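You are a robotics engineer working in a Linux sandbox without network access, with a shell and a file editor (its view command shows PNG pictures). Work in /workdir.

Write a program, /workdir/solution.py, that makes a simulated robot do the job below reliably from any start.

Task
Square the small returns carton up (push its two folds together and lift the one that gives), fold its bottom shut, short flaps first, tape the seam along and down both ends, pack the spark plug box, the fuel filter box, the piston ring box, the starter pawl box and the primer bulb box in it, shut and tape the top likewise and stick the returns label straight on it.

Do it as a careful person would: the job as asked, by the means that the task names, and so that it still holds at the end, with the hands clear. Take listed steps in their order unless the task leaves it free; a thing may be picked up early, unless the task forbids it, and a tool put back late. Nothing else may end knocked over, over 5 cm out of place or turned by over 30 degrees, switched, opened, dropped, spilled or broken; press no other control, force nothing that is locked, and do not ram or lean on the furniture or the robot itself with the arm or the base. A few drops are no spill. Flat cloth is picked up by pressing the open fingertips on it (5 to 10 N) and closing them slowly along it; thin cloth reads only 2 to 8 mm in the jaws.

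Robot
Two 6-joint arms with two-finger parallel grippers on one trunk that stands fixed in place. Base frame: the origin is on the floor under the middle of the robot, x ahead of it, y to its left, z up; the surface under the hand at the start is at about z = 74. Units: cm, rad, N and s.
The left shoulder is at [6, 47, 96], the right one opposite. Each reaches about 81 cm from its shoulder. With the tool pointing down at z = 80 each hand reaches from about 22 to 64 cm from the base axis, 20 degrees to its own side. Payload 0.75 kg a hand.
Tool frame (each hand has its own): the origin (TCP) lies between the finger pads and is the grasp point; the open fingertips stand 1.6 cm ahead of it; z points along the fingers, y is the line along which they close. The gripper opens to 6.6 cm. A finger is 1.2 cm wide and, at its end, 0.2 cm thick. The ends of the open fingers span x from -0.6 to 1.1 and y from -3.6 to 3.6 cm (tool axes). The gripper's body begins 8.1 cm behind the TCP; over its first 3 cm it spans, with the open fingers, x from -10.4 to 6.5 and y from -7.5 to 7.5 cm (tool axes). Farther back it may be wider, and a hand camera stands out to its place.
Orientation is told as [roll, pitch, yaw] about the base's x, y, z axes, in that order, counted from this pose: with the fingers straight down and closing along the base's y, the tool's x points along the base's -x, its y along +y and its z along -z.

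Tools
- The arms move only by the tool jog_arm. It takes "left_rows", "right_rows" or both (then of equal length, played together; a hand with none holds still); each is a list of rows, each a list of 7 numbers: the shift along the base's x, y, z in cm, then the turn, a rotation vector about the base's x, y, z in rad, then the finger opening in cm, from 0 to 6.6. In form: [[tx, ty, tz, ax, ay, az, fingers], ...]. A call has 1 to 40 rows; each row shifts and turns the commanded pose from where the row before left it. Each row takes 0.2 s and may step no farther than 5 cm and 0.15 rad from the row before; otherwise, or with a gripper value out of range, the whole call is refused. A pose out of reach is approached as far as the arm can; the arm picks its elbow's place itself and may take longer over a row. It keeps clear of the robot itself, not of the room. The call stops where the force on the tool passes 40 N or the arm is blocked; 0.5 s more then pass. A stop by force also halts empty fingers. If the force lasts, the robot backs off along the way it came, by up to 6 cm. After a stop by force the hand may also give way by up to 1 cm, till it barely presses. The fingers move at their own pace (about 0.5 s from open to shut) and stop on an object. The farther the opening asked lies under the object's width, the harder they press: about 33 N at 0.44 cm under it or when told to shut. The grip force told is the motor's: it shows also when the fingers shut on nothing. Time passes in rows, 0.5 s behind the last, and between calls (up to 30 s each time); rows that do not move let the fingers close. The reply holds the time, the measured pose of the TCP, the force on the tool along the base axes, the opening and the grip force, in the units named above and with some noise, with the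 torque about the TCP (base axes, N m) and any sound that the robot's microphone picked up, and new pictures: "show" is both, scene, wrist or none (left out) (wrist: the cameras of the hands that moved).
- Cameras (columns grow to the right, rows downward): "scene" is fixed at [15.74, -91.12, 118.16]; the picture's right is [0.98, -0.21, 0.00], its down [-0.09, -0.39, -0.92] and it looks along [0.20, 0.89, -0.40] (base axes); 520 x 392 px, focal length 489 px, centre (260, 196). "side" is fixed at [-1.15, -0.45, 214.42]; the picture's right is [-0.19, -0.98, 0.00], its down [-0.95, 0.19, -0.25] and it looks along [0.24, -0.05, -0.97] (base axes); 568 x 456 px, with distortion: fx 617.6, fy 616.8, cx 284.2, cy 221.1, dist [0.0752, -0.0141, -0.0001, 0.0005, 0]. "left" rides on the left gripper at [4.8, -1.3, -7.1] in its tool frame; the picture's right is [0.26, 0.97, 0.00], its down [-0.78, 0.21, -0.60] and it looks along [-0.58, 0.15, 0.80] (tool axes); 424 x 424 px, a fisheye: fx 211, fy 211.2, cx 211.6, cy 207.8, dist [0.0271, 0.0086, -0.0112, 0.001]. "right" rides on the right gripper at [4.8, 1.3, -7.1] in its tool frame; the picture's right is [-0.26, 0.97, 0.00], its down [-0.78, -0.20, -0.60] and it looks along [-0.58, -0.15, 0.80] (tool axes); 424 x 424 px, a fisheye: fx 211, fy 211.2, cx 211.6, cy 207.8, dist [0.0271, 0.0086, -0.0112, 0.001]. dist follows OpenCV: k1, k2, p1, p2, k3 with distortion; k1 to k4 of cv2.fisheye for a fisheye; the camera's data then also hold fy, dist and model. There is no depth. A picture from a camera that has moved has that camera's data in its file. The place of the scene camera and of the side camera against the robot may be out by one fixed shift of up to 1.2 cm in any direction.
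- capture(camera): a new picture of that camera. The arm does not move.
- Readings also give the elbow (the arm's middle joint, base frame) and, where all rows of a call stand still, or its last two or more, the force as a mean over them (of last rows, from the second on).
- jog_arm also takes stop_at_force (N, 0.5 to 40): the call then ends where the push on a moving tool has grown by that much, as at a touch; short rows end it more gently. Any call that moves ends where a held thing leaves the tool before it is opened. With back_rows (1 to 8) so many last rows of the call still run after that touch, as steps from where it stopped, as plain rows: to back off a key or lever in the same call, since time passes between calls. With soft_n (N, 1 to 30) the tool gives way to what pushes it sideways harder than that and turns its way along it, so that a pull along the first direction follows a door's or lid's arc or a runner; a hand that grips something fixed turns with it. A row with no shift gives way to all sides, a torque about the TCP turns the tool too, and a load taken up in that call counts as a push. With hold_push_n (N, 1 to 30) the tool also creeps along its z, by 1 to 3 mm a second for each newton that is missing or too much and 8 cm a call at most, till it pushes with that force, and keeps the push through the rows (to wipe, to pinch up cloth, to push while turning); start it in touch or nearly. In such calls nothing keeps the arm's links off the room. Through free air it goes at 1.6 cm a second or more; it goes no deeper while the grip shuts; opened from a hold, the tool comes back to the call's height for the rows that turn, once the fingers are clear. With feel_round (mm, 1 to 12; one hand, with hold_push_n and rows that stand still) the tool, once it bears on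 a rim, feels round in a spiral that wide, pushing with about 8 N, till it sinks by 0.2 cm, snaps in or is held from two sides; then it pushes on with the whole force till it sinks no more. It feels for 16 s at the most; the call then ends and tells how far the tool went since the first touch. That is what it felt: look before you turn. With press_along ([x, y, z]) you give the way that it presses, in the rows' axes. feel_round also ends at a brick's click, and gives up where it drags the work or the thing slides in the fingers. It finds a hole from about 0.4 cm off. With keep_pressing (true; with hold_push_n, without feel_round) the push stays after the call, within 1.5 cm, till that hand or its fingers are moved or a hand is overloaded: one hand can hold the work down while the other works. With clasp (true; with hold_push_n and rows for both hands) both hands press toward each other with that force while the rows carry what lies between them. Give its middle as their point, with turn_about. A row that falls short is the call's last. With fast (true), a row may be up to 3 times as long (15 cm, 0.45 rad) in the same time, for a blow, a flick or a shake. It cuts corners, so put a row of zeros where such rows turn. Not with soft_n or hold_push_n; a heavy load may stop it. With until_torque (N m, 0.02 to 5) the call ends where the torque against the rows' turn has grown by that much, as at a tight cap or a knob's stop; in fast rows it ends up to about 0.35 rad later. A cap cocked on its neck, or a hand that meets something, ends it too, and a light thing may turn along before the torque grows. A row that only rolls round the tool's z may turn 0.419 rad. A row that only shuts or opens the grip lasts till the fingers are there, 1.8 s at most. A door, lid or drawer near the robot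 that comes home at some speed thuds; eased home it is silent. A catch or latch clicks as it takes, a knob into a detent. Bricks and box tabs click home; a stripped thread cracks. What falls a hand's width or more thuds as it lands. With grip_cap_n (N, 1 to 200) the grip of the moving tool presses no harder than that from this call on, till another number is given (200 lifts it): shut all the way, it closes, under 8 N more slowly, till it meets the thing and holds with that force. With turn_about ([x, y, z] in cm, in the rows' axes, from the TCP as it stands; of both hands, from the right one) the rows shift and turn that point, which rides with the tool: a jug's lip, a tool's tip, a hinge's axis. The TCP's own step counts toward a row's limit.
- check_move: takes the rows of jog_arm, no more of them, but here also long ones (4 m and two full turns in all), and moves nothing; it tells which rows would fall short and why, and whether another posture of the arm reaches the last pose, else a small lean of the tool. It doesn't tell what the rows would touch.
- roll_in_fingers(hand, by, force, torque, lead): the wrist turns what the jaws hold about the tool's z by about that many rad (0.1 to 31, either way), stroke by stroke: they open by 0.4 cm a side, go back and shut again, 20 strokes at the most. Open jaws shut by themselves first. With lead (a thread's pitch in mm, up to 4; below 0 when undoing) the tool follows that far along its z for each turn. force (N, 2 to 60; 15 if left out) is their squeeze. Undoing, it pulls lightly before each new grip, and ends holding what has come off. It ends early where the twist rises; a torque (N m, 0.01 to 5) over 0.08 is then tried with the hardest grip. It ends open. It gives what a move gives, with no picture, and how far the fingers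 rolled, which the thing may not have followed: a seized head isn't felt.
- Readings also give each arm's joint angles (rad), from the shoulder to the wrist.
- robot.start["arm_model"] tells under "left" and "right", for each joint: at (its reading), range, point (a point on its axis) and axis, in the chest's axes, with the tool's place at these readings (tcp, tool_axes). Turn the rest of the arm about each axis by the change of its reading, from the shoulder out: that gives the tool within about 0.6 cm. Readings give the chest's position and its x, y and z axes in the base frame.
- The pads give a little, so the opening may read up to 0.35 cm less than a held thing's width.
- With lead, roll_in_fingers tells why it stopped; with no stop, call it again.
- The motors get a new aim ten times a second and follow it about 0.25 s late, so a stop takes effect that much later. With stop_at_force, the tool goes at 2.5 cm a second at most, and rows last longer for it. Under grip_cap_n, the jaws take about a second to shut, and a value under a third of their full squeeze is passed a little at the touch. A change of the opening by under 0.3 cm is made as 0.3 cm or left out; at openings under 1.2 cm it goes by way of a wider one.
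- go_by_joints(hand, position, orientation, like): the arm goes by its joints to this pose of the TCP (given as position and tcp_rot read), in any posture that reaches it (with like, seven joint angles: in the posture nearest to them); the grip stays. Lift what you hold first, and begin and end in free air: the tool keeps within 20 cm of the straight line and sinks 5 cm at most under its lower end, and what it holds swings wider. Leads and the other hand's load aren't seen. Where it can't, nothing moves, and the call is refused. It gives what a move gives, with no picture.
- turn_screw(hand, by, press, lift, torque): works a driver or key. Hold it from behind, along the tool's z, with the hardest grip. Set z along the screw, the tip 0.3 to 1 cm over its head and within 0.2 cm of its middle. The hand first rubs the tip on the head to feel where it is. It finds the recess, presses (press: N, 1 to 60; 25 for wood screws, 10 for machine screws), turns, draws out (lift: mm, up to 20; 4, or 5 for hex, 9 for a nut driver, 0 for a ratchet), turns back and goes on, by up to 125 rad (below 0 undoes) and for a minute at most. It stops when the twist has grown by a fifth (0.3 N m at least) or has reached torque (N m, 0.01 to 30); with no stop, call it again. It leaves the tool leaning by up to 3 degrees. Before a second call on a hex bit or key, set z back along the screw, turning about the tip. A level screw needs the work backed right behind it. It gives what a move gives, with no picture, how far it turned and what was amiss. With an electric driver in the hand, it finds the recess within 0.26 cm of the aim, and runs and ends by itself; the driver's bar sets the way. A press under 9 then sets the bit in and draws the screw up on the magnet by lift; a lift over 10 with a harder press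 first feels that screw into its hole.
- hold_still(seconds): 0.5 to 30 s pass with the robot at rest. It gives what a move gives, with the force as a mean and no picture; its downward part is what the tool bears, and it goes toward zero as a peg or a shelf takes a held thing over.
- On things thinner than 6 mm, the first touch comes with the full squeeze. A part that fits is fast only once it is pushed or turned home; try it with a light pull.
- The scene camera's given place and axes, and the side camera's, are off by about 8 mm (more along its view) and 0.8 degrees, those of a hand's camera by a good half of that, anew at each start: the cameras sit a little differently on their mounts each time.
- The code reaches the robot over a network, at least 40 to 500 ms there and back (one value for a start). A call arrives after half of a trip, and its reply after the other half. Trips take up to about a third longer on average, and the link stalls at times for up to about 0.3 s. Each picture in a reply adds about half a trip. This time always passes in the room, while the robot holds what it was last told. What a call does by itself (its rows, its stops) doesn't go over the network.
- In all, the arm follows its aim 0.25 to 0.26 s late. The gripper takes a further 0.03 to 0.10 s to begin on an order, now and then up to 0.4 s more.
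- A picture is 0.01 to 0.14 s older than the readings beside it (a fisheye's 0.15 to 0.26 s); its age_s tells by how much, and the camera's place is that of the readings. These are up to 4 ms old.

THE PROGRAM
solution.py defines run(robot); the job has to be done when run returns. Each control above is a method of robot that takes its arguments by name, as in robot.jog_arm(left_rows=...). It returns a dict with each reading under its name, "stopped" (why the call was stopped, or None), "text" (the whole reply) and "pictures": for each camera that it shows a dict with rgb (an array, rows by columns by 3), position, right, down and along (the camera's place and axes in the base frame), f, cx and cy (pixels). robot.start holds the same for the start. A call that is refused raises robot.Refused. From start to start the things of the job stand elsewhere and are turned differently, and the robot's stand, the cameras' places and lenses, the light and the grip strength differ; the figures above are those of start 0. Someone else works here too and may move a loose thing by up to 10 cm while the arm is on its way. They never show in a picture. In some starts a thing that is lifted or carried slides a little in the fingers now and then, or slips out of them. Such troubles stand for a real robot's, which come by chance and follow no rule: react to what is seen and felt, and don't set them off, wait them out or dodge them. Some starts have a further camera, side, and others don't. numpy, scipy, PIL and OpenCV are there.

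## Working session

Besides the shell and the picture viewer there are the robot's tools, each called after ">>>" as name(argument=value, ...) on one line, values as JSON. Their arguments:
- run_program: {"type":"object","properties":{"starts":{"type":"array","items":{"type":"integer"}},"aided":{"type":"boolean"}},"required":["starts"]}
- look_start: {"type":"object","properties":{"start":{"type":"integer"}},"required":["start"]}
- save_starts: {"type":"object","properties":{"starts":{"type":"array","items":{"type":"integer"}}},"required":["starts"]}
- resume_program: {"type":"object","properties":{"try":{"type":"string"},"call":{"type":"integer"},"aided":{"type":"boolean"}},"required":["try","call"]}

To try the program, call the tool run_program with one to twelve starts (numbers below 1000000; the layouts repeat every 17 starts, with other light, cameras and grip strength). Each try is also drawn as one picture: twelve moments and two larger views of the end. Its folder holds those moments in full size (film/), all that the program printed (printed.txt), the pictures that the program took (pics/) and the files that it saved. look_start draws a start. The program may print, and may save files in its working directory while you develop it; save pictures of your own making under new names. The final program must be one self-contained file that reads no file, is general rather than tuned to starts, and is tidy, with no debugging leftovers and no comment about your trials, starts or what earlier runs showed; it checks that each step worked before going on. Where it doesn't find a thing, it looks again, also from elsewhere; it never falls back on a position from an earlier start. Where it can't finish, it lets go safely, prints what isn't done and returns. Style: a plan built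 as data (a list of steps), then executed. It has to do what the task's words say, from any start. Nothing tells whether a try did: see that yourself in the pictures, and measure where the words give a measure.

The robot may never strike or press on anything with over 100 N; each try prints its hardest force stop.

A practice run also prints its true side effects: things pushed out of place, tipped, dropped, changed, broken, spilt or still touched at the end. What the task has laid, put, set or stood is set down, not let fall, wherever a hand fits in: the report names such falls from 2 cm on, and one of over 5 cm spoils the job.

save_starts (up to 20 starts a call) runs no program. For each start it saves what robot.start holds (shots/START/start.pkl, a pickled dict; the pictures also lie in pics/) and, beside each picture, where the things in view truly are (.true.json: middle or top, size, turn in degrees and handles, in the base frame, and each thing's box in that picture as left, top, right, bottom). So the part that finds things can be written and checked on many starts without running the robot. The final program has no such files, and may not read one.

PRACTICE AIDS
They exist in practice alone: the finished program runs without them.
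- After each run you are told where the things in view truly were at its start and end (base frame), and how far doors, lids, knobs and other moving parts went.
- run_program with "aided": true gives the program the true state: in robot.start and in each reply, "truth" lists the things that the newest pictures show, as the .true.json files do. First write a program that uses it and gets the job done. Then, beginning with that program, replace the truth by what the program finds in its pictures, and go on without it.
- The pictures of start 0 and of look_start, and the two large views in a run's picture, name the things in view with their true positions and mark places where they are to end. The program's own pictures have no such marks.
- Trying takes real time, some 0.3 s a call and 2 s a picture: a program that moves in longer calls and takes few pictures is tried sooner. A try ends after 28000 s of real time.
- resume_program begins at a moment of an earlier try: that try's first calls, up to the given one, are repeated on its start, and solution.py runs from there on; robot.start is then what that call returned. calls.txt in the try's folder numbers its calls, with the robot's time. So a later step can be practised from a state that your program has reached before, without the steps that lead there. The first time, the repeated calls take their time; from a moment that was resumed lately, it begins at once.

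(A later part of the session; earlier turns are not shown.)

```bash
cd /workdir && cat src/d3_eyes.py; sed -n '/^def hold_seam/,/^def on_box/p' src/e_steps.py
```

```text
# ---------------------------------------------------------------- looking

# Poses from which both hands look at the mat: the way and lean of the fingers, their spin, their distance, and whether the wrist is bent back.
TOUR = ((35, 40, 0, 26, False), (110, 25, -60, 26, False), (95, 55, 30, 34, False),
        (95, 55, -150, 34, True), (35, 40, -120, 26, True), (35, 40, 90, 26, True))
# Poses from which the right hand looks over its side of the table: the place, and the way and lean of the fingers. The left hand mirrors them.
SURVEY = (((36, -35, 100), EY, 8), ((50, -33, 97), EX, 8))
WIDER_SURVEY = (((42, -18, 104), EX, 8), ((30, -42, 95), EX, 8), ((48, -44, 95), EY, 8))
FAR_SURVEY = (((44, -24, 104), EX, 18), ((50, -35, 106), EX, 8), ((41, -44, 103), EX, 12), ((62, -32, 106), EX, 35))
WORKSPACE = vec(14, -64), vec(96, 64)
SEEN = 0.35  # the share of its edges by which a thing counts as seen


class Eyes:
    """Finds the things in the pictures of the hands' cameras, and keeps where they were last seen."""

    def __init__(self, hands):
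        self.hands = hands
        self.mat = None
        self.places = {}

    def views(self, *hands):
        H = self.hands
        return [View(H[hand], H[HANDS[hand == 'left']], H.call('capture', camera=hand)['pictures'][hand]) for hand in hands or HANDS]

    def survey(self, poses, hands=HANDS):
        views = []
        for place, way, lean in poses:
            mirrors = {hand: vec(1, SIDE[hand], 1) for hand in hands}
            self.hands.swing(**{hand: (place * mirror, tool(leaning(way * mirror, lean), x=-EX), OPEN) for hand, mirror in mirrors.items()})
            views += self.views(*hands)
        return views

    def calibrate(self):
        """Looks at the mat from many poses to learn how the arms and cameras are off, and tells all that was seen."""
        views = []
        for middle in (vec(42, 0, MAT), vec(39, 3, MAT)):
            for way, lean, spin, distance, bent in TOUR:
                fingers = {hand: leaning(heading(SIDE[hand] * way), lean) for hand in HANDS}
                self.hands.swing(bent=bent, **{hand: (middle - distance * z, rot(z, SIDE[hand] * spin) @ tool(z, x=-EZ), OPEN) for hand, z in fingers.items()})
                views += self.views()
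            views += self.survey(SURVEY)
            flaws, mat, misfit = calibrate(views)
            if misfit < 0.3:
                break
        else:
            raise Failed('the mat is not seen well enough')
        self.mat = mat
        for hand in HANDS:
            self.hands[hand].adopt(flaws[hand])
        for view in views:
            view.other.calibrate(flaws[view.other.hand])
            view.mask()
        return views

    def solids(self, but=()):
        """The things on the table, as they were last seen."""
        solids = [solid for name, x in self.places.items() if name not in but for solid in KINDS[name].shape(x).values()]
        if 'label' in self.places and 'label' not in but:
            p, R = lying(self.places['label'], (TABLE + FEEDER_TOP) / 2)
            solids.append(Solid(p + 2.6 * R[:, 0], R, (12, 12, FEEDER_TOP - TABLE)))
        return solids

    def obstacles(self, but=()):
        """The table, the robot's own deck, the leaning board behind the mat, and the things."""
        mat, lean = vec(38, 2, MAT) if self.mat is None else self.mat, rot(EY, 30)
        return [Solid(mat + vec(21, 0, -10.2 + 8 * (not self.places)), np.eye(3), (80, 200, 20)), Solid(vec(-13, 0, 63.3), np.eye(3), (60, 160, 40)),
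                Solid(mat + vec(18, 2, 0) + 15 * lean[:, 2], lean, (0.5, 46, 30))] + self.solids(but)

    def spot(self, name, views, near=None):
        """Looks for a thing in these pictures, near a place or all over the table, and notes where it lies. Tells whether it is there."""
        low, high = WORKSPACE if near is None else (near[:2] - 16, near[:2] + 16)
        skip = self.solids(but=[name]) + [Solid(self.mat, np.eye(3), (31, 41, 1))] * (KINDS[name].colour is is_green)
        x, support = KINDS[name].find(views, low, high, skip)
        if support > SEEN:
            self.places[name] = x
        return support > SEEN

    def find(self, name, views=()):
        """Finds a thing in the pictures given, or else looks round for it."""
        if views and self.spot(name, views):
            return
        views = self.survey(SURVEY)
        if not self.spot(name, views) and not self.spot(name, views + self.survey(WIDER_SURVEY)):
            raise Failed('the %s is not to be seen' % name)

    def still_there(self, name, *hands):
        """Looks at a thing again and notes where it is now. Tells whether it lay about where it was thought to."""
        views, old = self.views(*hands), self.places[name]
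        x, support = KINDS[name].refit(views, old, 0.6)
        if support > SEEN:
            self.places[name] = x
        elif not self.spot(name, views, old):
            self.find(name)
            return False
        new = self.places[name]
        return norm((new - old)[:2]) < 1.5 and abs(wrap(new[2] - old[2])) < 12

    def redness(self, hand, *patches):
        """How red, against green, each of these patches of points is in a hand's picture."""
        view, = self.views(hand)
        return [np.median(shades(sample(view.tone, view.project(points)))[1]) for points in patches]

    def carton(self, c, flaps):
        """Finds the standing carton and the angles of these flaps: where it is thought to be, then round that place, then from elsewhere."""
        views = self.views()
        for reach, poses, enough in ((0, (), 0.3), (8, (), 0.27), (12, SURVEY[:1], 0.22)):
            views += self.survey(poses)
            found, support = find_carton(views, c, flaps, reach)
            if support > enough:
                return found
        raise Failed('the carton is not to be seen standing on the mat')

    def rather(self, other, c):
        """Whether the carton looks more like this other one than as it is thought to be."""
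        views = self.views()
        return refit_carton(views, other)[1] > refit_carton(views, c)[1] + 0.04

    def held_gun(self, held, around):
        """How the gun lies in the right hand."""
        for _ in range(2):
            found, support = find_held_gun(self.views(), self.hands['right'].pose, held, around)
            if support > 0.22:
                return found
        raise Failed('the tape gun is not to be seen in the hand')

    def held_label(self, way):
        """How far the label in the left hand is shifted to the left and turned."""
        aside, turn, support = find_held_label(self.views('right'), self.hands['left'].pose[0], way)
        if support < SEEN:
            raise Failed('the label is not to be seen in the hand')
        return aside, turn

    def feeder_empty(self, x):
        """Whether the feeder's dark top shows where the white label lay."""
        (view,), (p, R) = self.views('left'), lying(x, FEEDER_TOP)
        light, top = shades(view.tone)[0], np.array([p + R @ vec(along, aside, 0) for along in range(-1, 6) for aside in range(-3, 4)])
        return np.percentile(sample(light, view.project(top)), 40) < np.percentile(light, 95) - 0.3

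    def label(self, x, height):
        """The label's place and turn, if it lies flat near x at this height."""
        model = lambda x: {'label': Solid(*lying(x, height), (*LABEL, 0.02))}
        x, support, _ = best_fit(self.views(), model, [x + turn * EZ for turn in (0, -12, 12)], (1, 1, 6), is_white, SEEN)
        return x if support > SEEN else None

    def packed(self, hand, c, name):
        """Whether a box is seen at its place on the carton's floor."""
        model = lambda x: {**c.panels(), name: Solid(*lying(x, FLOOR + BOXES[name][2] / 2), BOXES[name])}
        colour = lambda tone: np.maximum(KINDS[name].colour(tone), 1 - is_card(tone))
        return fit(self.views(hand), model, self.places[name], (0.6, 0.6, 7), colour, [name])[1] > 0.2

    @staticmethod
    def taped(views, c, end):
        """Which spots of the seam are taped, from its middle toward an end (-1 or 1) and down the wall there."""
        way = end * c.seam
        spots = [(c.top + s * way, way, EZ) for s in (np.arange(6) + 0.5) * LONG / 12]
        spots += [(c.top + (LONG / 2 + BOARD) * way - h * EZ, EZ, way) for h in (1.1, 2.8, 4.2)]
        return [max(tape_contrast(view, *spot) for view in views) > 0.07 for spot in spots]


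def hold_seam(job):
    """The left fingertips press both long flaps shut, toward the seam's near end."""
    H, c = job.hands, job.carton
    R = tool(leaning(-c.seam, 35), x=c.seam)
    at = c.top + 8.3 * c.seam + 0.25 * EZ
    H.swing(left=(at + 9 * EZ, R, OPEN))
    H.settle(left=(at + 6.5 * EZ,))
    H.move(left=(at - 2.2 * EZ,), step=0.8, wait=1)


class Roller:
    """Steers the gun's roller in the seam's plane: s along the seam from its middle, h above the carton's top."""

    def __init__(self, job):
        self.job, self.hands, self.top, self.seam, self.across = job, job.hands, job.carton.top, job.carton.seam, job.carton.across
        self.snug = job.hands['right'].opening
        self.aside = 0.0

    def pose(self, s, h, lean):
        return holding(self.job, self.top + s * self.seam + h * EZ + self.aside * self.across, gun_axes(self.seam, lean))

    def where(self):
        p, R = self.hands['right'].pose
        d = p + R @ self.job.held[0] - self.top
        return vec(d @ self.seam, d[2], d @ self.across)

    def go(self, *points, step=0.5):
        self.hands.move(right=[self.pose(*point) for point in points], step=step, turn=0.05, wait=1)
        if abs(self.hands['right'].opening - self.snug) > 0.25:
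            raise Failed('the tape gun has twisted in the fingers')
        return self.where()

    def steer(self, *points):
        """A move in touch, after which the aim is shifted against the roller's drift from the seam."""
        s, h, off = self.go(*points)
        self.aside = np.clip(self.aside - 0.7 * off, -2, 2)
        return vec(s, h)

    def press(self, face, way, lean, bends, slide=vec(0, 0)):
        """Presses the roller on a face, with the arm giving way by more and more cm, until the tape is heard to stick; tells the aim that does it."""
        aim, bend, depth = face, 0, 0
        self.hands.heard('rip')
        for k, wanted in enumerate(bends):
            depth += wanted - bend
            aim = face + depth * way + k * slide
            bend = (aim - self.steer((*aim, lean))) @ way
            if self.hands.heard('rip') or self.hands['right'].opening > self.snug + 0.04:
                break
        return aim


def roll_tape(job):
    """Rolls the tape up the far end and along the seam to beyond its middle, and cuts it off."""
    H, roller = job.hands, Roller(job)
    end, r = SEAM_END, ROLLER_RADIUS
    H.move(right=roller.pose(-end - 6, 0, -40), step=2, turn=0.06)
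    H.settle(right=roller.pose(-end - 4, -3.6, -57), step=1.5, turn=0.06, tolerance=0.3)
    roller.aside = -0.5
    for h in (-4.4, -2.4, -0.5):
        roller.go((-end - r - 0.8, h + 0.6, -57))
        s, h = roller.press(vec(-end - r, h), vec(1, 0), -57, (1.1, 1.4, 1.7, 2.0), vec(0, -0.1))
        roller.go((-end - r - 0.8, h, -57))
    roller.aside = -0.5
    roller.go((-end - r - 0.5, 2, -50), (-end + 0.6, 2.4, -8))
    job.held = job.eyes.held_gun(job.held, job.carton.panels())
    check_grip(job)
    roller.go((-end + 0.6, 2.2, -8))
    s, h = roller.press(vec(-end + 0.6, r), vec(0, -1), -8, (1.4, 1.8, 2.2))
    h -= 0.9
    for s in (-8, -4, 2.2):
        roller.steer((s, h, -7))
    H.move(right=[roller.pose(2.2, 4, -6), roller.pose(-9, 6, -8)], step=1.0, turn=0.06)
    H.shift(left=5 * EZ, step=1.0)
    job.park('left')
    job.carton.flaps.update({(wall, job.carton.up): 90 for wall in WALLS})


def taped_halves(job):
    """Looks at the seam from both its ends: which spots of its far half and of its near half are taped."""
    c = job.look()
    shut, sprung = (folded(folded(c, ('front', c.up), angle), ('back', c.up), angle) for angle in (90, 50))
    if job.eyes.rather(sprung, shut):
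        job.carton = sprung
        return [False], [False]
    job.carton, z = shut, leaning(heading(100), 45)
    job.hands.swing(right=(*within_reach('right', c.top - LONG / 2 * c.seam - 20 * z, tool(z, x=-EZ)), OPEN))
    views = job.eyes.views()
    return job.eyes.taped(views, c, -1), job.eyes.taped(views, c, 1)


def tape_seam(job):
    """Tapes the seam from its far end, turns the carton half round and does so again, till no spot is seen bare."""
    if 'tape gun' not in job.eyes.places and not execute(job, 'bring the tape gun back', 3, recover_gun):
        stand_back(job)
    turn_carton(job, SEAM)
    for attempt in range(7):
        far, near = (all(spots[:8 if attempt > 3 else 9]) for spots in taped_halves(job))
        if far and near:
            return
        if far:
            turn_carton(job, SEAM, half_round=True)
        take_gun(job)
        hold_seam(job)
        lift_gun(job)
        roll_tape(job)
        return_gun(job)
    raise Failed('the tape does not stick all along the seam')


# ---------------------------------------------------------------- packing

# For each box: its place along the seam, and across it from the carton's middle. The tall ones stand clear of the short flaps' swing.
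SLOTS = {'spark plug box': (1.6, -2.6), 'fuel filter box': (-3.2, -3.2), 'piston ring box': (-5.4, 4.2), 'starter pawl box': (5.6, 3.8),
         'primer bulb box': (-0.1, 4.9)}
Grasp = collections.namedtuple('Grasp', 'room hand turn tilt roll onward bent wide')


def on_box(job, name, grasp):
```

```bash
cd /workdir && cat src/[a-f]*.py > solution.py && python -c "import solution" && python -m pyflakes solution.py 2>/dev/null | head; wc solution.py; head -30 solution.py
```

```text
  2288  15575 112701 solution.py
import collections
import copy
import itertools
import math
import re

import cv2
import numpy as np
from scipy.optimize import least_squares, minimize
from scipy.spatial.transform import Rotation

# ---------------------------------------------------------------- geometry

EX, EY, EZ = np.eye(3)
TABLE, MAT = 74.0, 74.2


class Failed(Exception):
    """A step could not be done."""


class Stopped(Failed):
    """The robot broke a move off."""


def vec(*values):
    return np.array(values, float)


def norm(v):
```

>>> run_program(starts=[88,89,90,91,92,93,94,95,96,97,98,99], aided=false)

```text
start 88: the program ran to its end; ended at 1718 s after 796 calls; force stops 0; side effects: none; picture: runs/072_start88/film.png
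truly, at the start (base frame, cm): small returns carton middle [36.3, 9.3, 74.4], turned -87.0 degrees; spark plug box middle [26.2, 36.3, 75.3], turned 157.0 degrees; small returns carton inside top [31.9, 9.1, 82.0], turned -87.0 degrees; fuel filter box middle [36.2, 43.5, 75.7], turned -115.0 degrees; piston ring box middle [38.4, -43.6, 75.0], turned -100.0 degrees; starter pawl box middle [23.6, -29.5, 75.2], turned -80.0 degrees; primer bulb box middle [31.8, -22.7, 75.6], turned -105.0 degrees; returns label middle [48.6, 39.1, 81.5], turned -90.0 degrees; small returns carton back bottom flap middle [28.2, -6.1, 75.3], turned to 0.0 degrees (shut 90.0, open 0.0); small returns carton back wall middle [37.0, -5.7, 75.3], turned to 178.0 degrees (shut 90.0, open 0.0); label feeder middle [51.2, 39.1, 77.7], turned -90.0 degrees; small returns carton front bottom flap middle [27.4, 8.9, 74.4], turned to 0.0 degrees (shut 90.0, open 0.0); small returns carton left bottom flap middle [27.7, 12.4, 75.0], turned to 0.0 degrees (shut 90.0, open 0.0); small returns carton back top flap middle [45.9, -5.3, 75.3], turned to 0.0 degrees (shut 90.0, open 0.0); small returns carton left wall middle [36.2, 12.8, 75.0], turned to 2.0 degrees (shut 90.0, open 0.0); small returns carton left top flap middle [44.6, 13.2, 75.0], turned to 0.0 degrees (shut 90.0, open 0.0)
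truly, at the end (base frame, cm): small returns carton middle [42.6, 7.1, 79.4], turned -58.0 degrees; spark plug box middle [39.5, 3.4, 75.8], turned 35.0 degrees; small returns carton inside top [36.1, 3.0, 75.0], turned -58.0 degrees; fuel filter box middle [37.8, 7.1, 76.5], turned 34.0 degrees; piston ring box middle [29.3, 5.7, 75.9], turned -146.0 degrees; starter pawl box middle [36.2, -4.0, 76.1], turned 33.0 degrees; primer bulb box middle [32.0, 0.0, 76.1], turned 122.0 degrees; returns label middle [33.3, 0.9, 84.7], turned -147.0 degrees; small returns carton left top flap middle [32.5, 9.1, 83.9], turned to 93.0 degrees (shut 90.0, open 0.0); small returns carton back top flap middle [33.2, 0.4, 84.5], turned to 90.3 degrees (shut 90.0, open 0.0); small returns carton left wall middle [30.3, 12.2, 79.4], turned to 87.5 degrees (shut 90.0, open 0.0); small returns carton right top flap middle [40.1, -3.5, 83.9], turned to 92.6 degrees (shut 90.0, open 0.0); small returns carton front top flap middle [39.4, 5.1, 84.5], turned to 90.3 degrees (shut 90.0, open 0.0); small returns carton back wall middle [30.0, -1.6, 79.4], turned to 92.5 degrees (shut 90.0, open 0.0); small returns carton right wall middle [42.3, -6.7, 79.4], turned to 87.5 degrees (shut 90.0, open 0.0); small returns carton left bottom flap middle [32.5, 9.1, 74.7], turned to 89.7 degrees (shut 90.0, open 0.0)
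truly, parts that move: small returns carton back bottom flap turns from 90 (shut) to 0 (open) degrees: 0 at the start, -1.5 to 90.4 on the way, 90 at the end; small returns carton back wall turns from 90 (shut) to 0 (open) degrees: 178 at the start, 48.1 to 178 on the way, 92.5 at the end; small returns carton front bottom flap turns from 90 (shut) to 0 (open) degrees: 0 at the start, -1.4 to 90.4 on the way, 90 at the end; small returns carton left bottom flap turns from 90 (shut) to 0 (open) degrees: 0 at the start, 0 to 153.5 on the way, 89.7 at the end; small returns carton back top flap turns from 90 (shut) to 0 (open) degrees: 0 at the start, -51.7 to 90.4 on the way, 90.3 at the end; small returns carton left wall turns from 90 (shut) to 0 (open) degrees: 2 at the start, 2 to 131.9 on the way, 87.5 at the end; small returns carton left top flap turns from 90 (shut) to 0 (open) degrees: 0 at the start, 0 to 153.5 on the way, 93 at the end; small returns carton front top flap turns from 90 (shut) to 0 (open) degrees: 0 at the start, -47.7 to 90.4 on the way, 90.3 at the end
The carton is packed, taped and labelled.

start 89: the program ran to its end; ended at 1481 s after 738 calls; force stops 0; side effects: none; picture: runs/072_start89/film.png
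truly, at the start (base frame, cm): spark plug box middle [36.2, 46.0, 75.3], turned 42.0 degrees; small returns carton inside top [39.6, 9.8, 82.0], turned -84.0 degrees; fuel filter box middle [29.5, 30.5, 75.7], turned -3.0 degrees; piston ring box middle [29.7, -22.9, 75.0], turned 47.0 degrees; starter pawl box middle [32.0, -32.2, 75.2], turned 131.0 degrees; primer bulb box middle [40.9, -22.3, 75.6], turned -67.0 degrees; returns label middle [60.4, 35.6, 81.5], turned -61.0 degrees; small returns carton left bottom flap middle [35.2, 12.8, 75.0], turned to 0.0 degrees (shut 90.0, open 0.0); small returns carton left wall middle [43.6, 13.8, 75.0], turned to 2.0 degrees (shut 90.0, open 0.0); small returns carton front bottom flap middle [35.2, 9.3, 74.4], turned to 0.0 degrees (shut 90.0, open 0.0); small returns carton left top flap middle [52.0, 14.7, 75.0], turned to 0.0 degrees (shut 90.0, open 0.0); small returns carton front top flap middle [52.8, 11.3, 74.4], turned to 0.0 degrees (shut 90.0, open 0.0); small returns carton back bottom flap middle [36.9, -5.6, 75.3], turned to 0.0 degrees (shut 90.0, open 0.0); small returns carton right bottom flap middle [37.6, -9.1, 74.6], turned to -0.0 degrees (shut 90.0, open 0.0); small returns carton back wall middle [45.7, -4.6, 75.3], turned to 178.0 degrees (shut 90.0, open 0.0); small returns carton right wall middle [46.1, -8.1, 74.6], turned to 2.0 degrees (shut 90.0, open 0.0)
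truly, at the end (base frame, cm): small returns carton middle [45.1, 7.2, 79.4], turned -58.0 degrees; spark plug box middle [42.1, 3.2, 75.8], turned -146.0 degrees; fuel filter box middle [39.7, 6.9, 76.5], turned -146.0 degrees; piston ring box middle [32.0, 6.0, 75.9], turned -60.0 degrees; starter pawl box middle [38.6, -4.2, 76.1], turned 34.0 degrees; primer bulb box middle [34.7, 0.4, 76.1], turned 33.0 degrees; returns label middle [36.2, 1.1, 84.7], turned -146.0 degrees; small returns carton left top flap middle [34.9, 9.2, 84.1], turned to 90.1 degrees (shut 90.0, open 0.0); small returns carton back top flap middle [35.6, 0.6, 84.5], turned to 90.3 degrees (shut 90.0, open 0.0); small returns carton right top flap middle [42.6, -3.4, 84.1], turned to 90.4 degrees (shut 90.0, open 0.0); small returns carton left wall middle [32.7, 12.3, 79.4], turned to 88.0 degrees (shut 90.0, open 0.0); small returns carton front top flap middle [41.9, 5.2, 84.5], turned to 90.2 degrees (shut 90.0, open 0.0); small returns carton back wall middle [32.4, -1.4, 79.4], turned to 92.0 degrees (shut 90.0, open 0.0); small returns carton right wall middle [44.7, -6.6, 79.4], turned to 88.0 degrees (shut 90.0, open 0.0); small returns carton left bottom flap middle [34.9, 9.2, 74.7], turned to 89.7 degrees (shut 90.0, open 0.0); small returns carton back bottom flap middle [35.6, 0.6, 74.4], turned to 90.0 degrees (shut 90.0, open 0.0)
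truly, parts that move: small returns carton left bottom flap turns from 90 (shut) to 0 (open) degrees: 0 at the start, 0 to 154 on the way, 89.7 at the end; small returns carton left wall turns from 90 (shut) to 0 (open) degrees: 2 at the start, 2 to 135 on the way, 88 at the end; small returns carton front bottom flap turns from 90 (shut) to 0 (open) degrees: 0 at the start, -1.4 to 90.5 on the way, 90 at the end; small returns carton left top flap turns from 90 (shut) to 0 (open) degrees: 0 at the start, 0 to 148.7 on the way, 90.1 at the end; small returns carton front top flap turns from 90 (shut) to 0 (open) degrees: 0 at the start, -48 to 90.4 on the way, 90.2 at the end; small returns carton back bottom flap turns from 90 (shut) to 0 (open) degrees: 0 at the start, -1.5 to 90.4 on the way, 90 at the end; small returns carton right bottom flap turns from 90 (shut) to 0 (open) degrees: -0 at the start, -0 to 152.8 on the way, 89.7 at the end; small returns carton back wall turns from 90 (shut) to 0 (open) degrees: 178 at the start, 45 to 178 on the way, 92 at the end
The carton is packed, taped and labelled.

start 90: the program ran to its end; ended at 1607 s after 839 calls; force stops 0; side effects: none; picture: runs/072_start90/film.png
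truly, at the start (base frame, cm): small returns carton middle [48.0, 1.0, 74.4], turned -115.0 degrees; spark plug box middle [34.9, 33.7, 75.3], turned -127.0 degrees; small returns carton inside top [44.0, 2.9, 82.0], turned -115.0 degrees; fuel filter box middle [44.3, 36.3, 75.7], turned -160.0 degrees; piston ring box middle [35.0, -25.8, 75.0], turned -96.0 degrees; starter pawl box middle [37.1, -46.1, 75.2], turned 17.0 degrees; primer bulb box middle [37.5, -38.0, 75.6], turned 86.0 degrees; returns label middle [61.9, 33.6, 81.5], turned -85.0 degrees; small returns carton back bottom flap middle [33.6, -8.8, 75.3], turned to 0.0 degrees (shut 90.0, open 0.0); small returns carton right bottom flap middle [32.4, -12.1, 74.6], turned to -0.0 degrees (shut 90.0, open 0.0); small returns carton back wall middle [41.6, -12.6, 75.3], turned to 178.0 degrees (shut 90.0, open 0.0); small returns carton back top flap middle [49.6, -16.4, 75.3], turned to 0.0 degrees (shut 90.0, open 0.0); small returns carton left bottom flap middle [41.9, 7.8, 75.0], turned to 0.0 degrees (shut 90.0, open 0.0); small returns carton front bottom flap middle [40.0, 4.8, 74.4], turned to 0.0 degrees (shut 90.0, open 0.0); small returns carton left wall middle [49.5, 4.2, 75.0], turned to 2.0 degrees (shut 90.0, open 0.0); small returns carton front top flap middle [56.1, -2.8, 74.4], turned to 0.0 degrees (shut 90.0, open 0.0)
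truly, at the end (base frame, cm): small returns carton middle [48.7, 6.9, 79.4], turned -58.0 degrees; spark plug box middle [45.2, 2.9, 75.8], turned -147.0 degrees; small returns carton inside top [42.2, 2.8, 75.0], turned -58.0 degrees; fuel filter box middle [43.4, 7.1, 76.5], turned 34.0 degrees; piston ring box middle [35.7, 5.2, 75.9], turned 122.0 degrees; starter pawl box middle [42.4, -4.6, 76.1], turned 36.0 degrees; primer bulb box middle [38.2, 0.1, 76.1], turned 32.0 degrees; returns label middle [39.7, 1.2, 84.7], turned -147.0 degrees; small returns carton left top flap middle [38.5, 8.9, 84.0], turned to 91.0 degrees (shut 90.0, open 0.0); small returns carton back top flap middle [39.2, 0.3, 84.5], turned to 90.3 degrees (shut 90.0, open 0.0); small returns carton right top flap middle [46.1, -3.7, 84.0], turned to 91.4 degrees (shut 90.0, open 0.0); small returns carton left wall middle [36.4, 12.1, 79.4], turned to 87.7 degrees (shut 90.0, open 0.0); small returns carton back wall middle [35.9, -1.7, 79.4], turned to 92.3 degrees (shut 90.0, open 0.0); small returns carton front top flap middle [45.4, 4.9, 84.5], turned to 90.2 degrees (shut 90.0, open 0.0); small returns carton right wall middle [48.2, -6.9, 79.4], turned to 87.7 degrees (shut 90.0, open 0.0); small returns carton left bottom flap middle [38.5, 8.9, 74.7], turned to 89.7 degrees (shut 90.0, open 0.0)
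truly, parts that move: small returns carton back bottom flap turns from 90 (shut) to 0 (open) degrees: 0 at the start, -1.5 to 90.4 on the way, 90 at the end; small returns carton right bottom flap turns from 90 (shut) to 0 (open) degrees: -0 at the start, -0 to 153 on the way, 89.7 at the end; small returns carton back wall turns from 90 (shut) to 0 (open) degrees: 178 at the start, 45 to 178 on the way, 92.3 at the end; small returns carton back top flap turns from 90 (shut) to 0 (open) degrees: 0 at the start, -49.7 to 90.4 on the way, 90.3 at the end; small returns carton left bottom flap turns from 90 (shut) to 0 (open) degrees: 0 at the start, 0 to 149.5 on the way, 89.7 at the end; small returns carton front bottom flap turns from 90 (shut) to 0 (open) degrees: 0 at the start, -1.4 to 90.4 on the way, 90.1 at the end; small returns carton left wall turns from 90 (shut) to 0 (open) degrees: 2 at the start, 2 to 135 on the way, 87.7 at the end; small returns carton front top flap turns from 90 (shut) to 0 (open) degrees: 0 at the start, -46.8 to 90.4 on the way, 90.2 at the end
Trying to tape the bottom seam: the tape gun has slid in the fingers.
Trying to tape the top seam: the tape gun has slid in the fingers.
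The carton is packed, taped and labelled.

start 91: the program ran to its end; ended at 1694 s after 713 calls; force stops 0; side effects: none; picture: runs/072_start91/film.png
truly, at the start (base frame, cm): small returns carton middle [45.4, 12.6, 74.4], turned -76.0 degrees; spark plug box middle [31.7, 45.7, 75.3], turned 146.0 degrees; small returns carton inside top [41.1, 11.5, 82.0], turned -76.0 degrees; fuel filter box middle [40.7, 32.1, 75.7], turned -123.0 degrees; piston ring box middle [31.5, -22.4, 75.0], turned -79.0 degrees; starter pawl box middle [30.8, -31.2, 75.2], turned -94.0 degrees; primer bulb box middle [37.8, -39.0, 75.6], turned 86.0 degrees; returns label middle [52.6, 39.0, 81.5], turned -121.0 degrees; small returns carton left bottom flap middle [36.3, 13.8, 75.0], turned to 0.0 degrees (shut 90.0, open 0.0); small returns carton back bottom flap middle [40.6, -4.2, 75.3], turned to 0.0 degrees (shut 90.0, open 0.0); small returns carton left wall middle [44.5, 16.0, 75.0], turned to 2.0 degrees (shut 90.0, open 0.0); small returns carton front bottom flap middle [36.8, 10.3, 74.4], turned to 0.0 degrees (shut 90.0, open 0.0); small returns carton left top flap middle [52.8, 18.1, 75.0], turned to 0.0 degrees (shut 90.0, open 0.0); small returns carton back wall middle [49.2, -1.9, 75.3], turned to 178.0 degrees (shut 90.0, open 0.0); label feeder middle [54.8, 37.7, 77.7], turned -121.0 degrees; small returns carton front top flap middle [54.0, 14.8, 74.4], turned to 0.0 degrees (shut 90.0, open 0.0)
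truly, at the end (base frame, cm): small returns carton middle [45.6, 7.0, 79.4], turned -58.0 degrees; spark plug box middle [42.3, 2.3, 75.8], turned 32.0 degrees; small returns carton inside top [39.0, 3.0, 75.0], turned -58.0 degrees; fuel filter box middle [40.3, 6.8, 76.5], turned -146.0 degrees; primer bulb box middle [35.2, 0.2, 76.1], turned 33.0 degrees; returns label middle [36.7, 1.2, 84.7], turned -147.0 degrees; small returns carton left top flap middle [35.4, 9.1, 84.1], turned to 90.0 degrees (shut 90.0, open 0.0); small returns carton back top flap middle [36.1, 0.4, 84.5], turned to 90.3 degrees (shut 90.0, open 0.0); small returns carton right top flap middle [42.9, -3.6, 84.0], turned to 92.1 degrees (shut 90.0, open 0.0); small returns carton left wall middle [33.3, 12.2, 79.4], turned to 87.6 degrees (shut 90.0, open 0.0); small returns carton back wall middle [32.8, -1.6, 79.4], turned to 92.4 degrees (shut 90.0, open 0.0); small returns carton front top flap middle [42.3, 5.0, 84.5], turned to 90.2 degrees (shut 90.0, open 0.0); small returns carton right wall middle [45.1, -6.8, 79.4], turned to 87.6 degrees (shut 90.0, open 0.0); small returns carton left bottom flap middle [35.4, 9.1, 74.7], turned to 89.7 degrees (shut 90.0, open 0.0); small returns carton back bottom flap middle [36.1, 0.4, 74.4], turned to 90.0 degrees (shut 90.0, open 0.0); small returns carton front bottom flap middle [42.3, 5.0, 74.4], turned to 90.0 degrees (shut 90.0, open 0.0)
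truly, parts that move: small returns carton left bottom flap turns from 90 (shut) to 0 (open) degrees: 0 at the start, 0 to 154.2 on the way, 89.7 at the end; small returns carton back bottom flap turns from 90 (shut) to 0 (open) degrees: 0 at the start, -1.5 to 90.4 on the way, 90 at the end; small returns carton left wall turns from 90 (shut) to 0 (open) degrees: 2 at the start, 2 to 135 on the way, 87.6 at the end; small returns carton front bottom flap turns from 90 (shut) to 0 (open) degrees: 0 at the start, -1.4 to 90.4 on the way, 90 at the end; small returns carton left top flap turns from 90 (shut) to 0 (open) degrees: 0 at the start, 0 to 148.3 on the way, 90 at the end; small returns carton back wall turns from 90 (shut) to 0 (open) degrees: 178 at the start, 45 to 178 on the way, 92.4 at the end; small returns carton front top flap turns from 90 (shut) to 0 (open) degrees: 0 at the start, -60.8 to 90.4 on the way, 90.2 at the end; small returns carton right bottom flap turns from 90 (shut) to 0 (open) degrees: -0 at the start, -0 to 152.8 on the way, 89.8 at the end
The carton is packed, taped and labelled.

start 92: the program ran to its end; ended at 1389 s after 679 calls; force stops 0; side effects: none; picture: runs/072_start92/film.png
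truly, at the start (base frame, cm): spark plug box middle [35.0, 43.2, 75.3], turned 165.0 degrees; small returns carton inside top [37.4, -1.2, 82.1], turned -72.0 degrees; fuel filter box middle [29.5, 34.4, 75.7], turned 8.0 degrees; piston ring box middle [24.3, -25.4, 75.0], turned 45.0 degrees; starter pawl box middle [25.9, -40.3, 75.2], turned -37.0 degrees; primer bulb box middle [33.8, -28.0, 75.6], turned -103.0 degrees; returns label middle [49.0, 34.7, 81.5], turned -88.0 degrees; small returns carton left bottom flap middle [32.5, 1.0, 75.0], turned to 0.0 degrees (shut 90.0, open 0.0); small returns carton left wall middle [40.6, 3.5, 75.0], turned to 2.0 degrees (shut 90.0, open 0.0); small returns carton front bottom flap middle [33.2, -2.5, 74.4], turned to 0.0 degrees (shut 90.0, open 0.0); small returns carton left top flap middle [48.7, 6.1, 75.0], turned to 0.0 degrees (shut 90.0, open 0.0); small returns carton front top flap middle [50.1, 2.9, 74.4], turned to 0.0 degrees (shut 90.0, open 0.0); small returns carton back bottom flap middle [37.7, -16.8, 75.3], turned to 0.0 degrees (shut 90.0, open 0.0); small returns carton right bottom flap middle [39.2, -20.0, 74.6], turned to -0.0 degrees (shut 90.0, open 0.0); label feeder middle [51.6, 34.8, 77.7], turned -88.0 degrees; small returns carton back wall middle [46.2, -14.1, 75.3], turned to 178.0 degrees (shut 90.0, open 0.0)
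truly, at the end (base frame, cm): small returns carton middle [42.2, 7.1, 79.4], turned -57.0 degrees; spark plug box middle [39.2, 2.8, 75.8], turned 33.0 degrees; small returns carton inside top [35.8, 2.9, 75.0], turned -57.0 degrees; fuel filter box middle [37.1, 7.2, 76.5], turned -145.0 degrees; piston ring box middle [28.6, 5.2, 75.9], turned 124.0 degrees; starter pawl box middle [36.0, -4.5, 76.1], turned 34.0 degrees; primer bulb box middle [31.3, -0.1, 76.1], turned 33.0 degrees; returns label middle [33.1, 1.1, 84.7], turned -148.0 degrees; small returns carton left top flap middle [32.0, 8.9, 84.1], turned to 90.6 degrees (shut 90.0, open 0.0); small returns carton back top flap middle [32.9, 0.3, 84.5], turned to 90.3 degrees (shut 90.0, open 0.0); small returns carton left wall middle [29.8, 12.0, 79.4], turned to 87.7 degrees (shut 90.0, open 0.0); small returns carton right top flap middle [39.8, -3.6, 84.0], turned to 91.9 degrees (shut 90.0, open 0.0); small returns carton front top flap middle [39.0, 5.0, 84.5], turned to 90.3 degrees (shut 90.0, open 0.0); small returns carton back wall middle [29.7, -1.8, 79.4], turned to 92.3 degrees (shut 90.0, open 0.0); small returns carton right wall middle [42.0, -6.7, 79.4], turned to 87.7 degrees (shut 90.0, open 0.0); small returns carton left bottom flap middle [32.0, 8.9, 74.7], turned to 89.7 degrees (shut 90.0, open 0.0)
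truly, parts that move: small returns carton left bottom flap turns from 90 (shut) to 0 (open) degrees: 0 at the start, 0 to 150.1 on the way, 89.7 at the end; small returns carton left wall turns from 90 (shut) to 0 (open) degrees: 2 at the start, 2 to 135 on the way, 87.7 at the end; small returns carton front bottom flap turns from 90 (shut) to 0 (open) degrees: 0 at the start, -1.4 to 90.4 on the way, 90 at the end; small returns carton left top flap turns from 90 (shut) to 0 (open) degrees: 0 at the start, 0 to 149.9 on the way, 90.6 at the end; small returns carton front top flap turns from 90 (shut) to 0 (open) degrees: 0 at the start, -46 to 90.4 on the way, 90.3 at the end; small returns carton back bottom flap turns from 90 (shut) to 0 (open) degrees: 0 at the start, -1.5 to 90.4 on the way, 90 at the end; small returns carton right bottom flap turns from 90 (shut) to 0 (open) degrees: -0 at the start, -0 to 153.1 on the way, 89.7 at the end; small returns carton back wall turns from 90 (shut) to 0 (open) degrees: 178 at the start, 45 to 178 on the way, 92.3 at the end
The carton is packed, taped and labelled.

start 93: the program ran to its end; ended at 1437 s after 717 calls; force stops 0; side effects: none; picture: runs/072_start93/film.png
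truly, at the start (base frame, cm): small returns carton middle [42.0, 11.6, 74.4], turned -78.0 degrees; spark plug box middle [28.6, 40.2, 75.3], turned -65.0 degrees; small returns carton inside top [37.6, 10.7, 82.0], turned -78.0 degrees; fuel filter box middle [43.2, 37.0, 75.7], turned -46.0 degrees; piston ring box middle [30.2, -23.0, 75.0], turned -11.0 degrees; starter pawl box middle [29.1, -30.6, 75.2], turned 13.0 degrees; primer bulb box middle [31.9, -41.1, 75.6], turned -17.0 degrees; returns label middle [58.3, 35.8, 81.5], turned -69.0 degrees; small returns carton back bottom flap middle [36.4, -4.9, 75.3], turned to 0.0 degrees (shut 90.0, open 0.0); small returns carton right bottom flap middle [37.5, -8.3, 74.6], turned to -0.0 degrees (shut 90.0, open 0.0); small returns carton back wall middle [45.1, -3.1, 75.3], turned to 178.0 degrees (shut 90.0, open 0.0); small returns carton right wall middle [45.9, -6.5, 74.6], turned to 2.0 degrees (shut 90.0, open 0.0); small returns carton front bottom flap middle [33.3, 9.7, 74.4], turned to 0.0 degrees (shut 90.0, open 0.0); small returns carton left bottom flap middle [33.0, 13.3, 75.0], turned to 0.0 degrees (shut 90.0, open 0.0); label feeder middle [60.8, 36.7, 77.7], turned -69.0 degrees; small returns carton left wall middle [41.3, 15.0, 75.0], turned to 2.0 degrees (shut 90.0, open 0.0)
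truly, at the end (base frame, cm): small returns carton middle [45.4, 7.1, 79.4], turned -58.0 degrees; spark plug box middle [42.1, 2.7, 75.8], turned 32.0 degrees; small returns carton inside top [38.9, 3.1, 75.0], turned -58.0 degrees; fuel filter box middle [40.1, 7.0, 76.5], turned -146.0 degrees; piston ring box middle [32.3, 5.2, 75.9], turned 122.0 degrees; starter pawl box middle [39.1, -4.4, 76.1], turned 33.0 degrees; primer bulb box middle [34.9, 0.1, 76.1], turned -57.0 degrees; returns label middle [36.6, 1.0, 84.7], turned -147.0 degrees; small returns carton left top flap middle [35.2, 9.1, 83.9], turned to 92.8 degrees (shut 90.0, open 0.0); small returns carton back top flap middle [35.9, 0.5, 84.5], turned to 90.4 degrees (shut 90.0, open 0.0); small returns carton left wall middle [33.1, 12.3, 79.4], turned to 87.7 degrees (shut 90.0, open 0.0); small returns carton right top flap middle [42.8, -3.5, 84.0], turned to 91.9 degrees (shut 90.0, open 0.0); small returns carton front top flap middle [42.1, 5.1, 84.5], turned to 90.3 degrees (shut 90.0, open 0.0); small returns carton back wall middle [32.7, -1.5, 79.4], turned to 92.3 degrees (shut 90.0, open 0.0); small returns carton right wall middle [45.0, -6.7, 79.4], turned to 87.7 degrees (shut 90.0, open 0.0); small returns carton left bottom flap middle [35.2, 9.1, 74.7], turned to 89.7 degrees (shut 90.0, open 0.0)
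truly, parts that move: small returns carton back bottom flap turns from 90 (shut) to 0 (open) degrees: 0 at the start, -1.5 to 90.4 on the way, 90 at the end; small returns carton right bottom flap turns from 90 (shut) to 0 (open) degrees: -0 at the start, -0 to 153 on the way, 89.7 at the end; small returns carton back wall turns from 90 (shut) to 0 (open) degrees: 178 at the start, 45.7 to 178 on the way, 92.3 at the end; small returns carton right wall turns from 90 (shut) to 0 (open) degrees: 2 at the start, 2 to 134.3 on the way, 87.7 at the end; small returns carton front bottom flap turns from 90 (shut) to 0 (open) degrees: 0 at the start, -1.4 to 90.4 on the way, 90 at the end; small returns carton left bottom flap turns from 90 (shut) to 0 (open) degrees: 0 at the start, 0 to 151.3 on the way, 89.7 at the end; small returns carton left wall turns from 90 (shut) to 0 (open) degrees: 2 at the start, 2 to 134.3 on the way, 87.7 at the end; small returns carton left top flap turns from 90 (shut) to 0 (open) degrees: 0 at the start, 0 to 153.3 on the way, 92.8 at the end
The carton is packed, taped and labelled.

start 94: the program ran to its end; ended at 3190 s after 1482 calls; force stops 0; side effects: none; picture: runs/072_start94/film.png
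truly, at the start (base frame, cm): small returns carton middle [48.3, 4.8, 74.4], turned -102.0 degrees; spark plug box middle [37.6, 31.2, 75.3], turned 34.0 degrees; small returns carton inside top [44.0, 5.8, 82.0], turned -102.0 degrees; fuel filter box middle [46.5, 29.9, 75.7], turned -96.0 degrees; piston ring box middle [31.6, -23.7, 75.0], turned -168.0 degrees; starter pawl box middle [37.1, -32.1, 75.2], turned -93.0 degrees; primer bulb box middle [47.7, -24.9, 75.6], turned -89.0 degrees; returns label middle [60.0, 33.9, 81.5], turned -71.0 degrees; small returns carton back bottom flap middle [36.4, -7.9, 75.3], turned to 0.0 degrees (shut 90.0, open 0.0); small returns carton right bottom flap middle [36.0, -11.4, 74.6], turned to -0.0 degrees (shut 90.0, open 0.0); small returns carton back wall middle [45.1, -9.8, 75.3], turned to 178.0 degrees (shut 90.0, open 0.0); small returns carton back top flap middle [53.8, -11.7, 75.3], turned to 0.0 degrees (shut 90.0, open 0.0); small returns carton front bottom flap middle [39.6, 6.7, 74.4], turned to 0.0 degrees (shut 90.0, open 0.0); small returns carton left bottom flap middle [40.8, 10.1, 75.0], turned to 0.0 degrees (shut 90.0, open 0.0); small returns carton left wall middle [49.1, 8.3, 75.0], turned to 2.0 degrees (shut 90.0, open 0.0); small returns carton front top flap middle [57.0, 2.9, 74.4], turned to 0.0 degrees (shut 90.0, open 0.0)
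truly, at the end (base frame, cm): small returns carton middle [49.2, 6.7, 79.4], turned -58.0 degrees; spark plug box middle [45.8, 2.7, 75.8], turned -147.0 degrees; fuel filter box middle [43.4, 7.5, 76.6], turned 34.0 degrees; piston ring box middle [36.2, 4.8, 75.9], turned 123.0 degrees; starter pawl box middle [42.8, -4.9, 76.1], turned -147.0 degrees; primer bulb box middle [38.5, -0.4, 76.1], turned 122.0 degrees; returns label middle [40.0, 1.2, 84.7], turned -148.0 degrees; small returns carton left top flap middle [38.9, 8.7, 84.1], turned to 90.0 degrees (shut 90.0, open 0.0); small returns carton back top flap middle [39.6, 0.2, 84.5], turned to 90.3 degrees (shut 90.0, open 0.0); small returns carton left wall middle [36.8, 11.8, 79.4], turned to 88.6 degrees (shut 90.0, open 0.0); small returns carton right top flap middle [46.7, -3.9, 84.1], turned to 90.1 degrees (shut 90.0, open 0.0); small returns carton back wall middle [36.4, -1.9, 79.4], turned to 91.4 degrees (shut 90.0, open 0.0); small returns carton front top flap middle [46.0, 4.6, 84.5], turned to 90.2 degrees (shut 90.0, open 0.0); small returns carton right wall middle [48.8, -7.0, 79.4], turned to 88.6 degrees (shut 90.0, open 0.0); small returns carton left bottom flap middle [38.9, 8.7, 74.7], turned to 89.7 degrees (shut 90.0, open 0.0); small returns carton back bottom flap middle [39.6, 0.2, 74.4], turned to 90.0 degrees (shut 90.0, open 0.0)
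truly, parts that move: small returns carton back bottom flap turns from 90 (shut) to 0 (open) degrees: 0 at the start, -1.4 to 90.4 on the way, 90 at the end; small returns carton right bottom flap turns from 90 (shut) to 0 (open) degrees: -0 at the start, -0 to 147.6 on the way, 89.7 at the end; small returns carton back wall turns from 90 (shut) to 0 (open) degrees: 178 at the start, 45.5 to 178 on the way, 91.4 at the end; small returns carton back top flap turns from 90 (shut) to 0 (open) degrees: 0 at the start, -52.3 to 90.3 on the way, 90.3 at the end; small returns carton front bottom flap turns from 90 (shut) to 0 (open) degrees: 0 at the start, -1.3 to 90.4 on the way, 90.1 at the end; small returns carton left bottom flap turns from 90 (shut) to 0 (open) degrees: 0 at the start, 0 to 151.3 on the way, 89.7 at the end; small returns carton left wall turns from 90 (shut) to 0 (open) degrees: 2 at the start, 2 to 134.5 on the way, 88.6 at the end; small returns carton front top flap turns from 90 (shut) to 0 (open) degrees: 0 at the start, -48.6 to 90.4 on the way, 90.2 at the end
Trying to tape the bottom seam: the tape does not stick all along the seam.
The carton is packed, taped and labelled.

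start 95: the program ran to its end; ended at 1575 s after 716 calls; force stops 0; side effects: none; picture: runs/072_start95/film.png
truly, at the start (base frame, cm): spark plug box middle [37.8, 34.9, 75.3], turned 106.0 degrees; small returns carton inside top [42.1, 8.0, 82.0], turned -108.0 degrees; fuel filter box middle [31.4, 31.0, 75.7], turned -97.0 degrees; piston ring box middle [34.5, -25.6, 75.0], turned -96.0 degrees; starter pawl box middle [45.4, -49.0, 75.2], turned -117.0 degrees; primer bulb box middle [51.5, -24.9, 75.6], turned -64.0 degrees; returns label middle [47.6, 37.8, 81.5], turned -115.0 degrees; small returns carton back bottom flap middle [33.2, -4.9, 75.3], turned to 0.0 degrees (shut 90.0, open 0.0); small returns carton right bottom flap middle [32.4, -8.3, 74.6], turned to -0.0 degrees (shut 90.0, open 0.0); small returns carton back wall middle [41.6, -7.7, 75.3], turned to 178.0 degrees (shut 90.0, open 0.0); small returns carton right wall middle [40.5, -11.0, 74.6], turned to 2.0 degrees (shut 90.0, open 0.0); small returns carton left bottom flap middle [39.4, 12.6, 75.0], turned to 0.0 degrees (shut 90.0, open 0.0); small returns carton front bottom flap middle [37.9, 9.4, 74.4], turned to 0.0 degrees (shut 90.0, open 0.0); small returns carton back top flap middle [50.0, -10.5, 75.3], turned to 0.0 degrees (shut 90.0, open 0.0); small returns carton right top flap middle [48.6, -13.7, 74.6], turned to -0.0 degrees (shut 90.0, open 0.0); small returns carton left wall middle [47.4, 9.9, 75.0], turned to 2.0 degrees (shut 90.0, open 0.0)
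truly, at the end (base frame, cm): small returns carton middle [48.2, 7.2, 79.4], turned -58.0 degrees; spark plug box middle [45.0, 2.8, 75.8], turned -148.0 degrees; small returns carton inside top [41.6, 3.2, 75.0], turned -58.0 degrees; fuel filter box middle [42.6, 7.3, 76.5], turned 34.0 degrees; piston ring box middle [35.2, 5.6, 75.9], turned -57.0 degrees; starter pawl box middle [42.0, -4.3, 76.1], turned -147.0 degrees; primer bulb box middle [37.8, 0.5, 76.1], turned 122.0 degrees; returns label middle [39.1, 1.4, 84.7], turned -147.0 degrees; small returns carton left top flap middle [38.0, 9.3, 83.9], turned to 93.1 degrees (shut 90.0, open 0.0); small returns carton back top flap middle [38.7, 0.7, 84.5], turned to 90.3 degrees (shut 90.0, open 0.0); small returns carton left wall middle [35.9, 12.4, 79.4], turned to 87.7 degrees (shut 90.0, open 0.0); small returns carton right top flap middle [45.6, -3.4, 84.1], turned to 90.5 degrees (shut 90.0, open 0.0); small returns carton back wall middle [35.4, -1.3, 79.4], turned to 92.3 degrees (shut 90.0, open 0.0); small returns carton front top flap middle [44.9, 5.2, 84.5], turned to 90.3 degrees (shut 90.0, open 0.0); small returns carton right wall middle [47.7, -6.6, 79.4], turned to 87.7 degrees (shut 90.0, open 0.0); small returns carton left bottom flap middle [38.0, 9.3, 74.7], turned to 89.7 degrees (shut 90.0, open 0.0)
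truly, parts that move: small returns carton back bottom flap turns from 90 (shut) to 0 (open) degrees: 0 at the start, -1.5 to 90.4 on the way, 90 at the end; small returns carton right bottom flap turns from 90 (shut) to 0 (open) degrees: -0 at the start, -0 to 153.1 on the way, 89.7 at the end; small returns carton back wall turns from 90 (shut) to 0 (open) degrees: 178 at the start, 48.5 to 178 on the way, 92.3 at the end; small returns carton right wall turns from 90 (shut) to 0 (open) degrees: 2 at the start, 2 to 131.5 on the way, 87.7 at the end; small returns carton left bottom flap turns from 90 (shut) to 0 (open) degrees: 0 at the start, 0 to 148.6 on the way, 89.7 at the end; small returns carton front bottom flap turns from 90 (shut) to 0 (open) degrees: 0 at the start, -1.4 to 90.4 on the way, 90 at the end; small returns carton back top flap turns from 90 (shut) to 0 (open) degrees: 0 at the start, -49.1 to 90.4 on the way, 90.3 at the end; small returns carton right top flap turns from 90 (shut) to 0 (open) degrees: -0 at the start, -0 to 148.3 on the way, 90.5 at the end
The carton is packed, taped and labelled.

start 96: the program ran to its end; ended at 1638 s after 801 calls; force stops 0; side effects: none; picture: runs/072_start96/film.png
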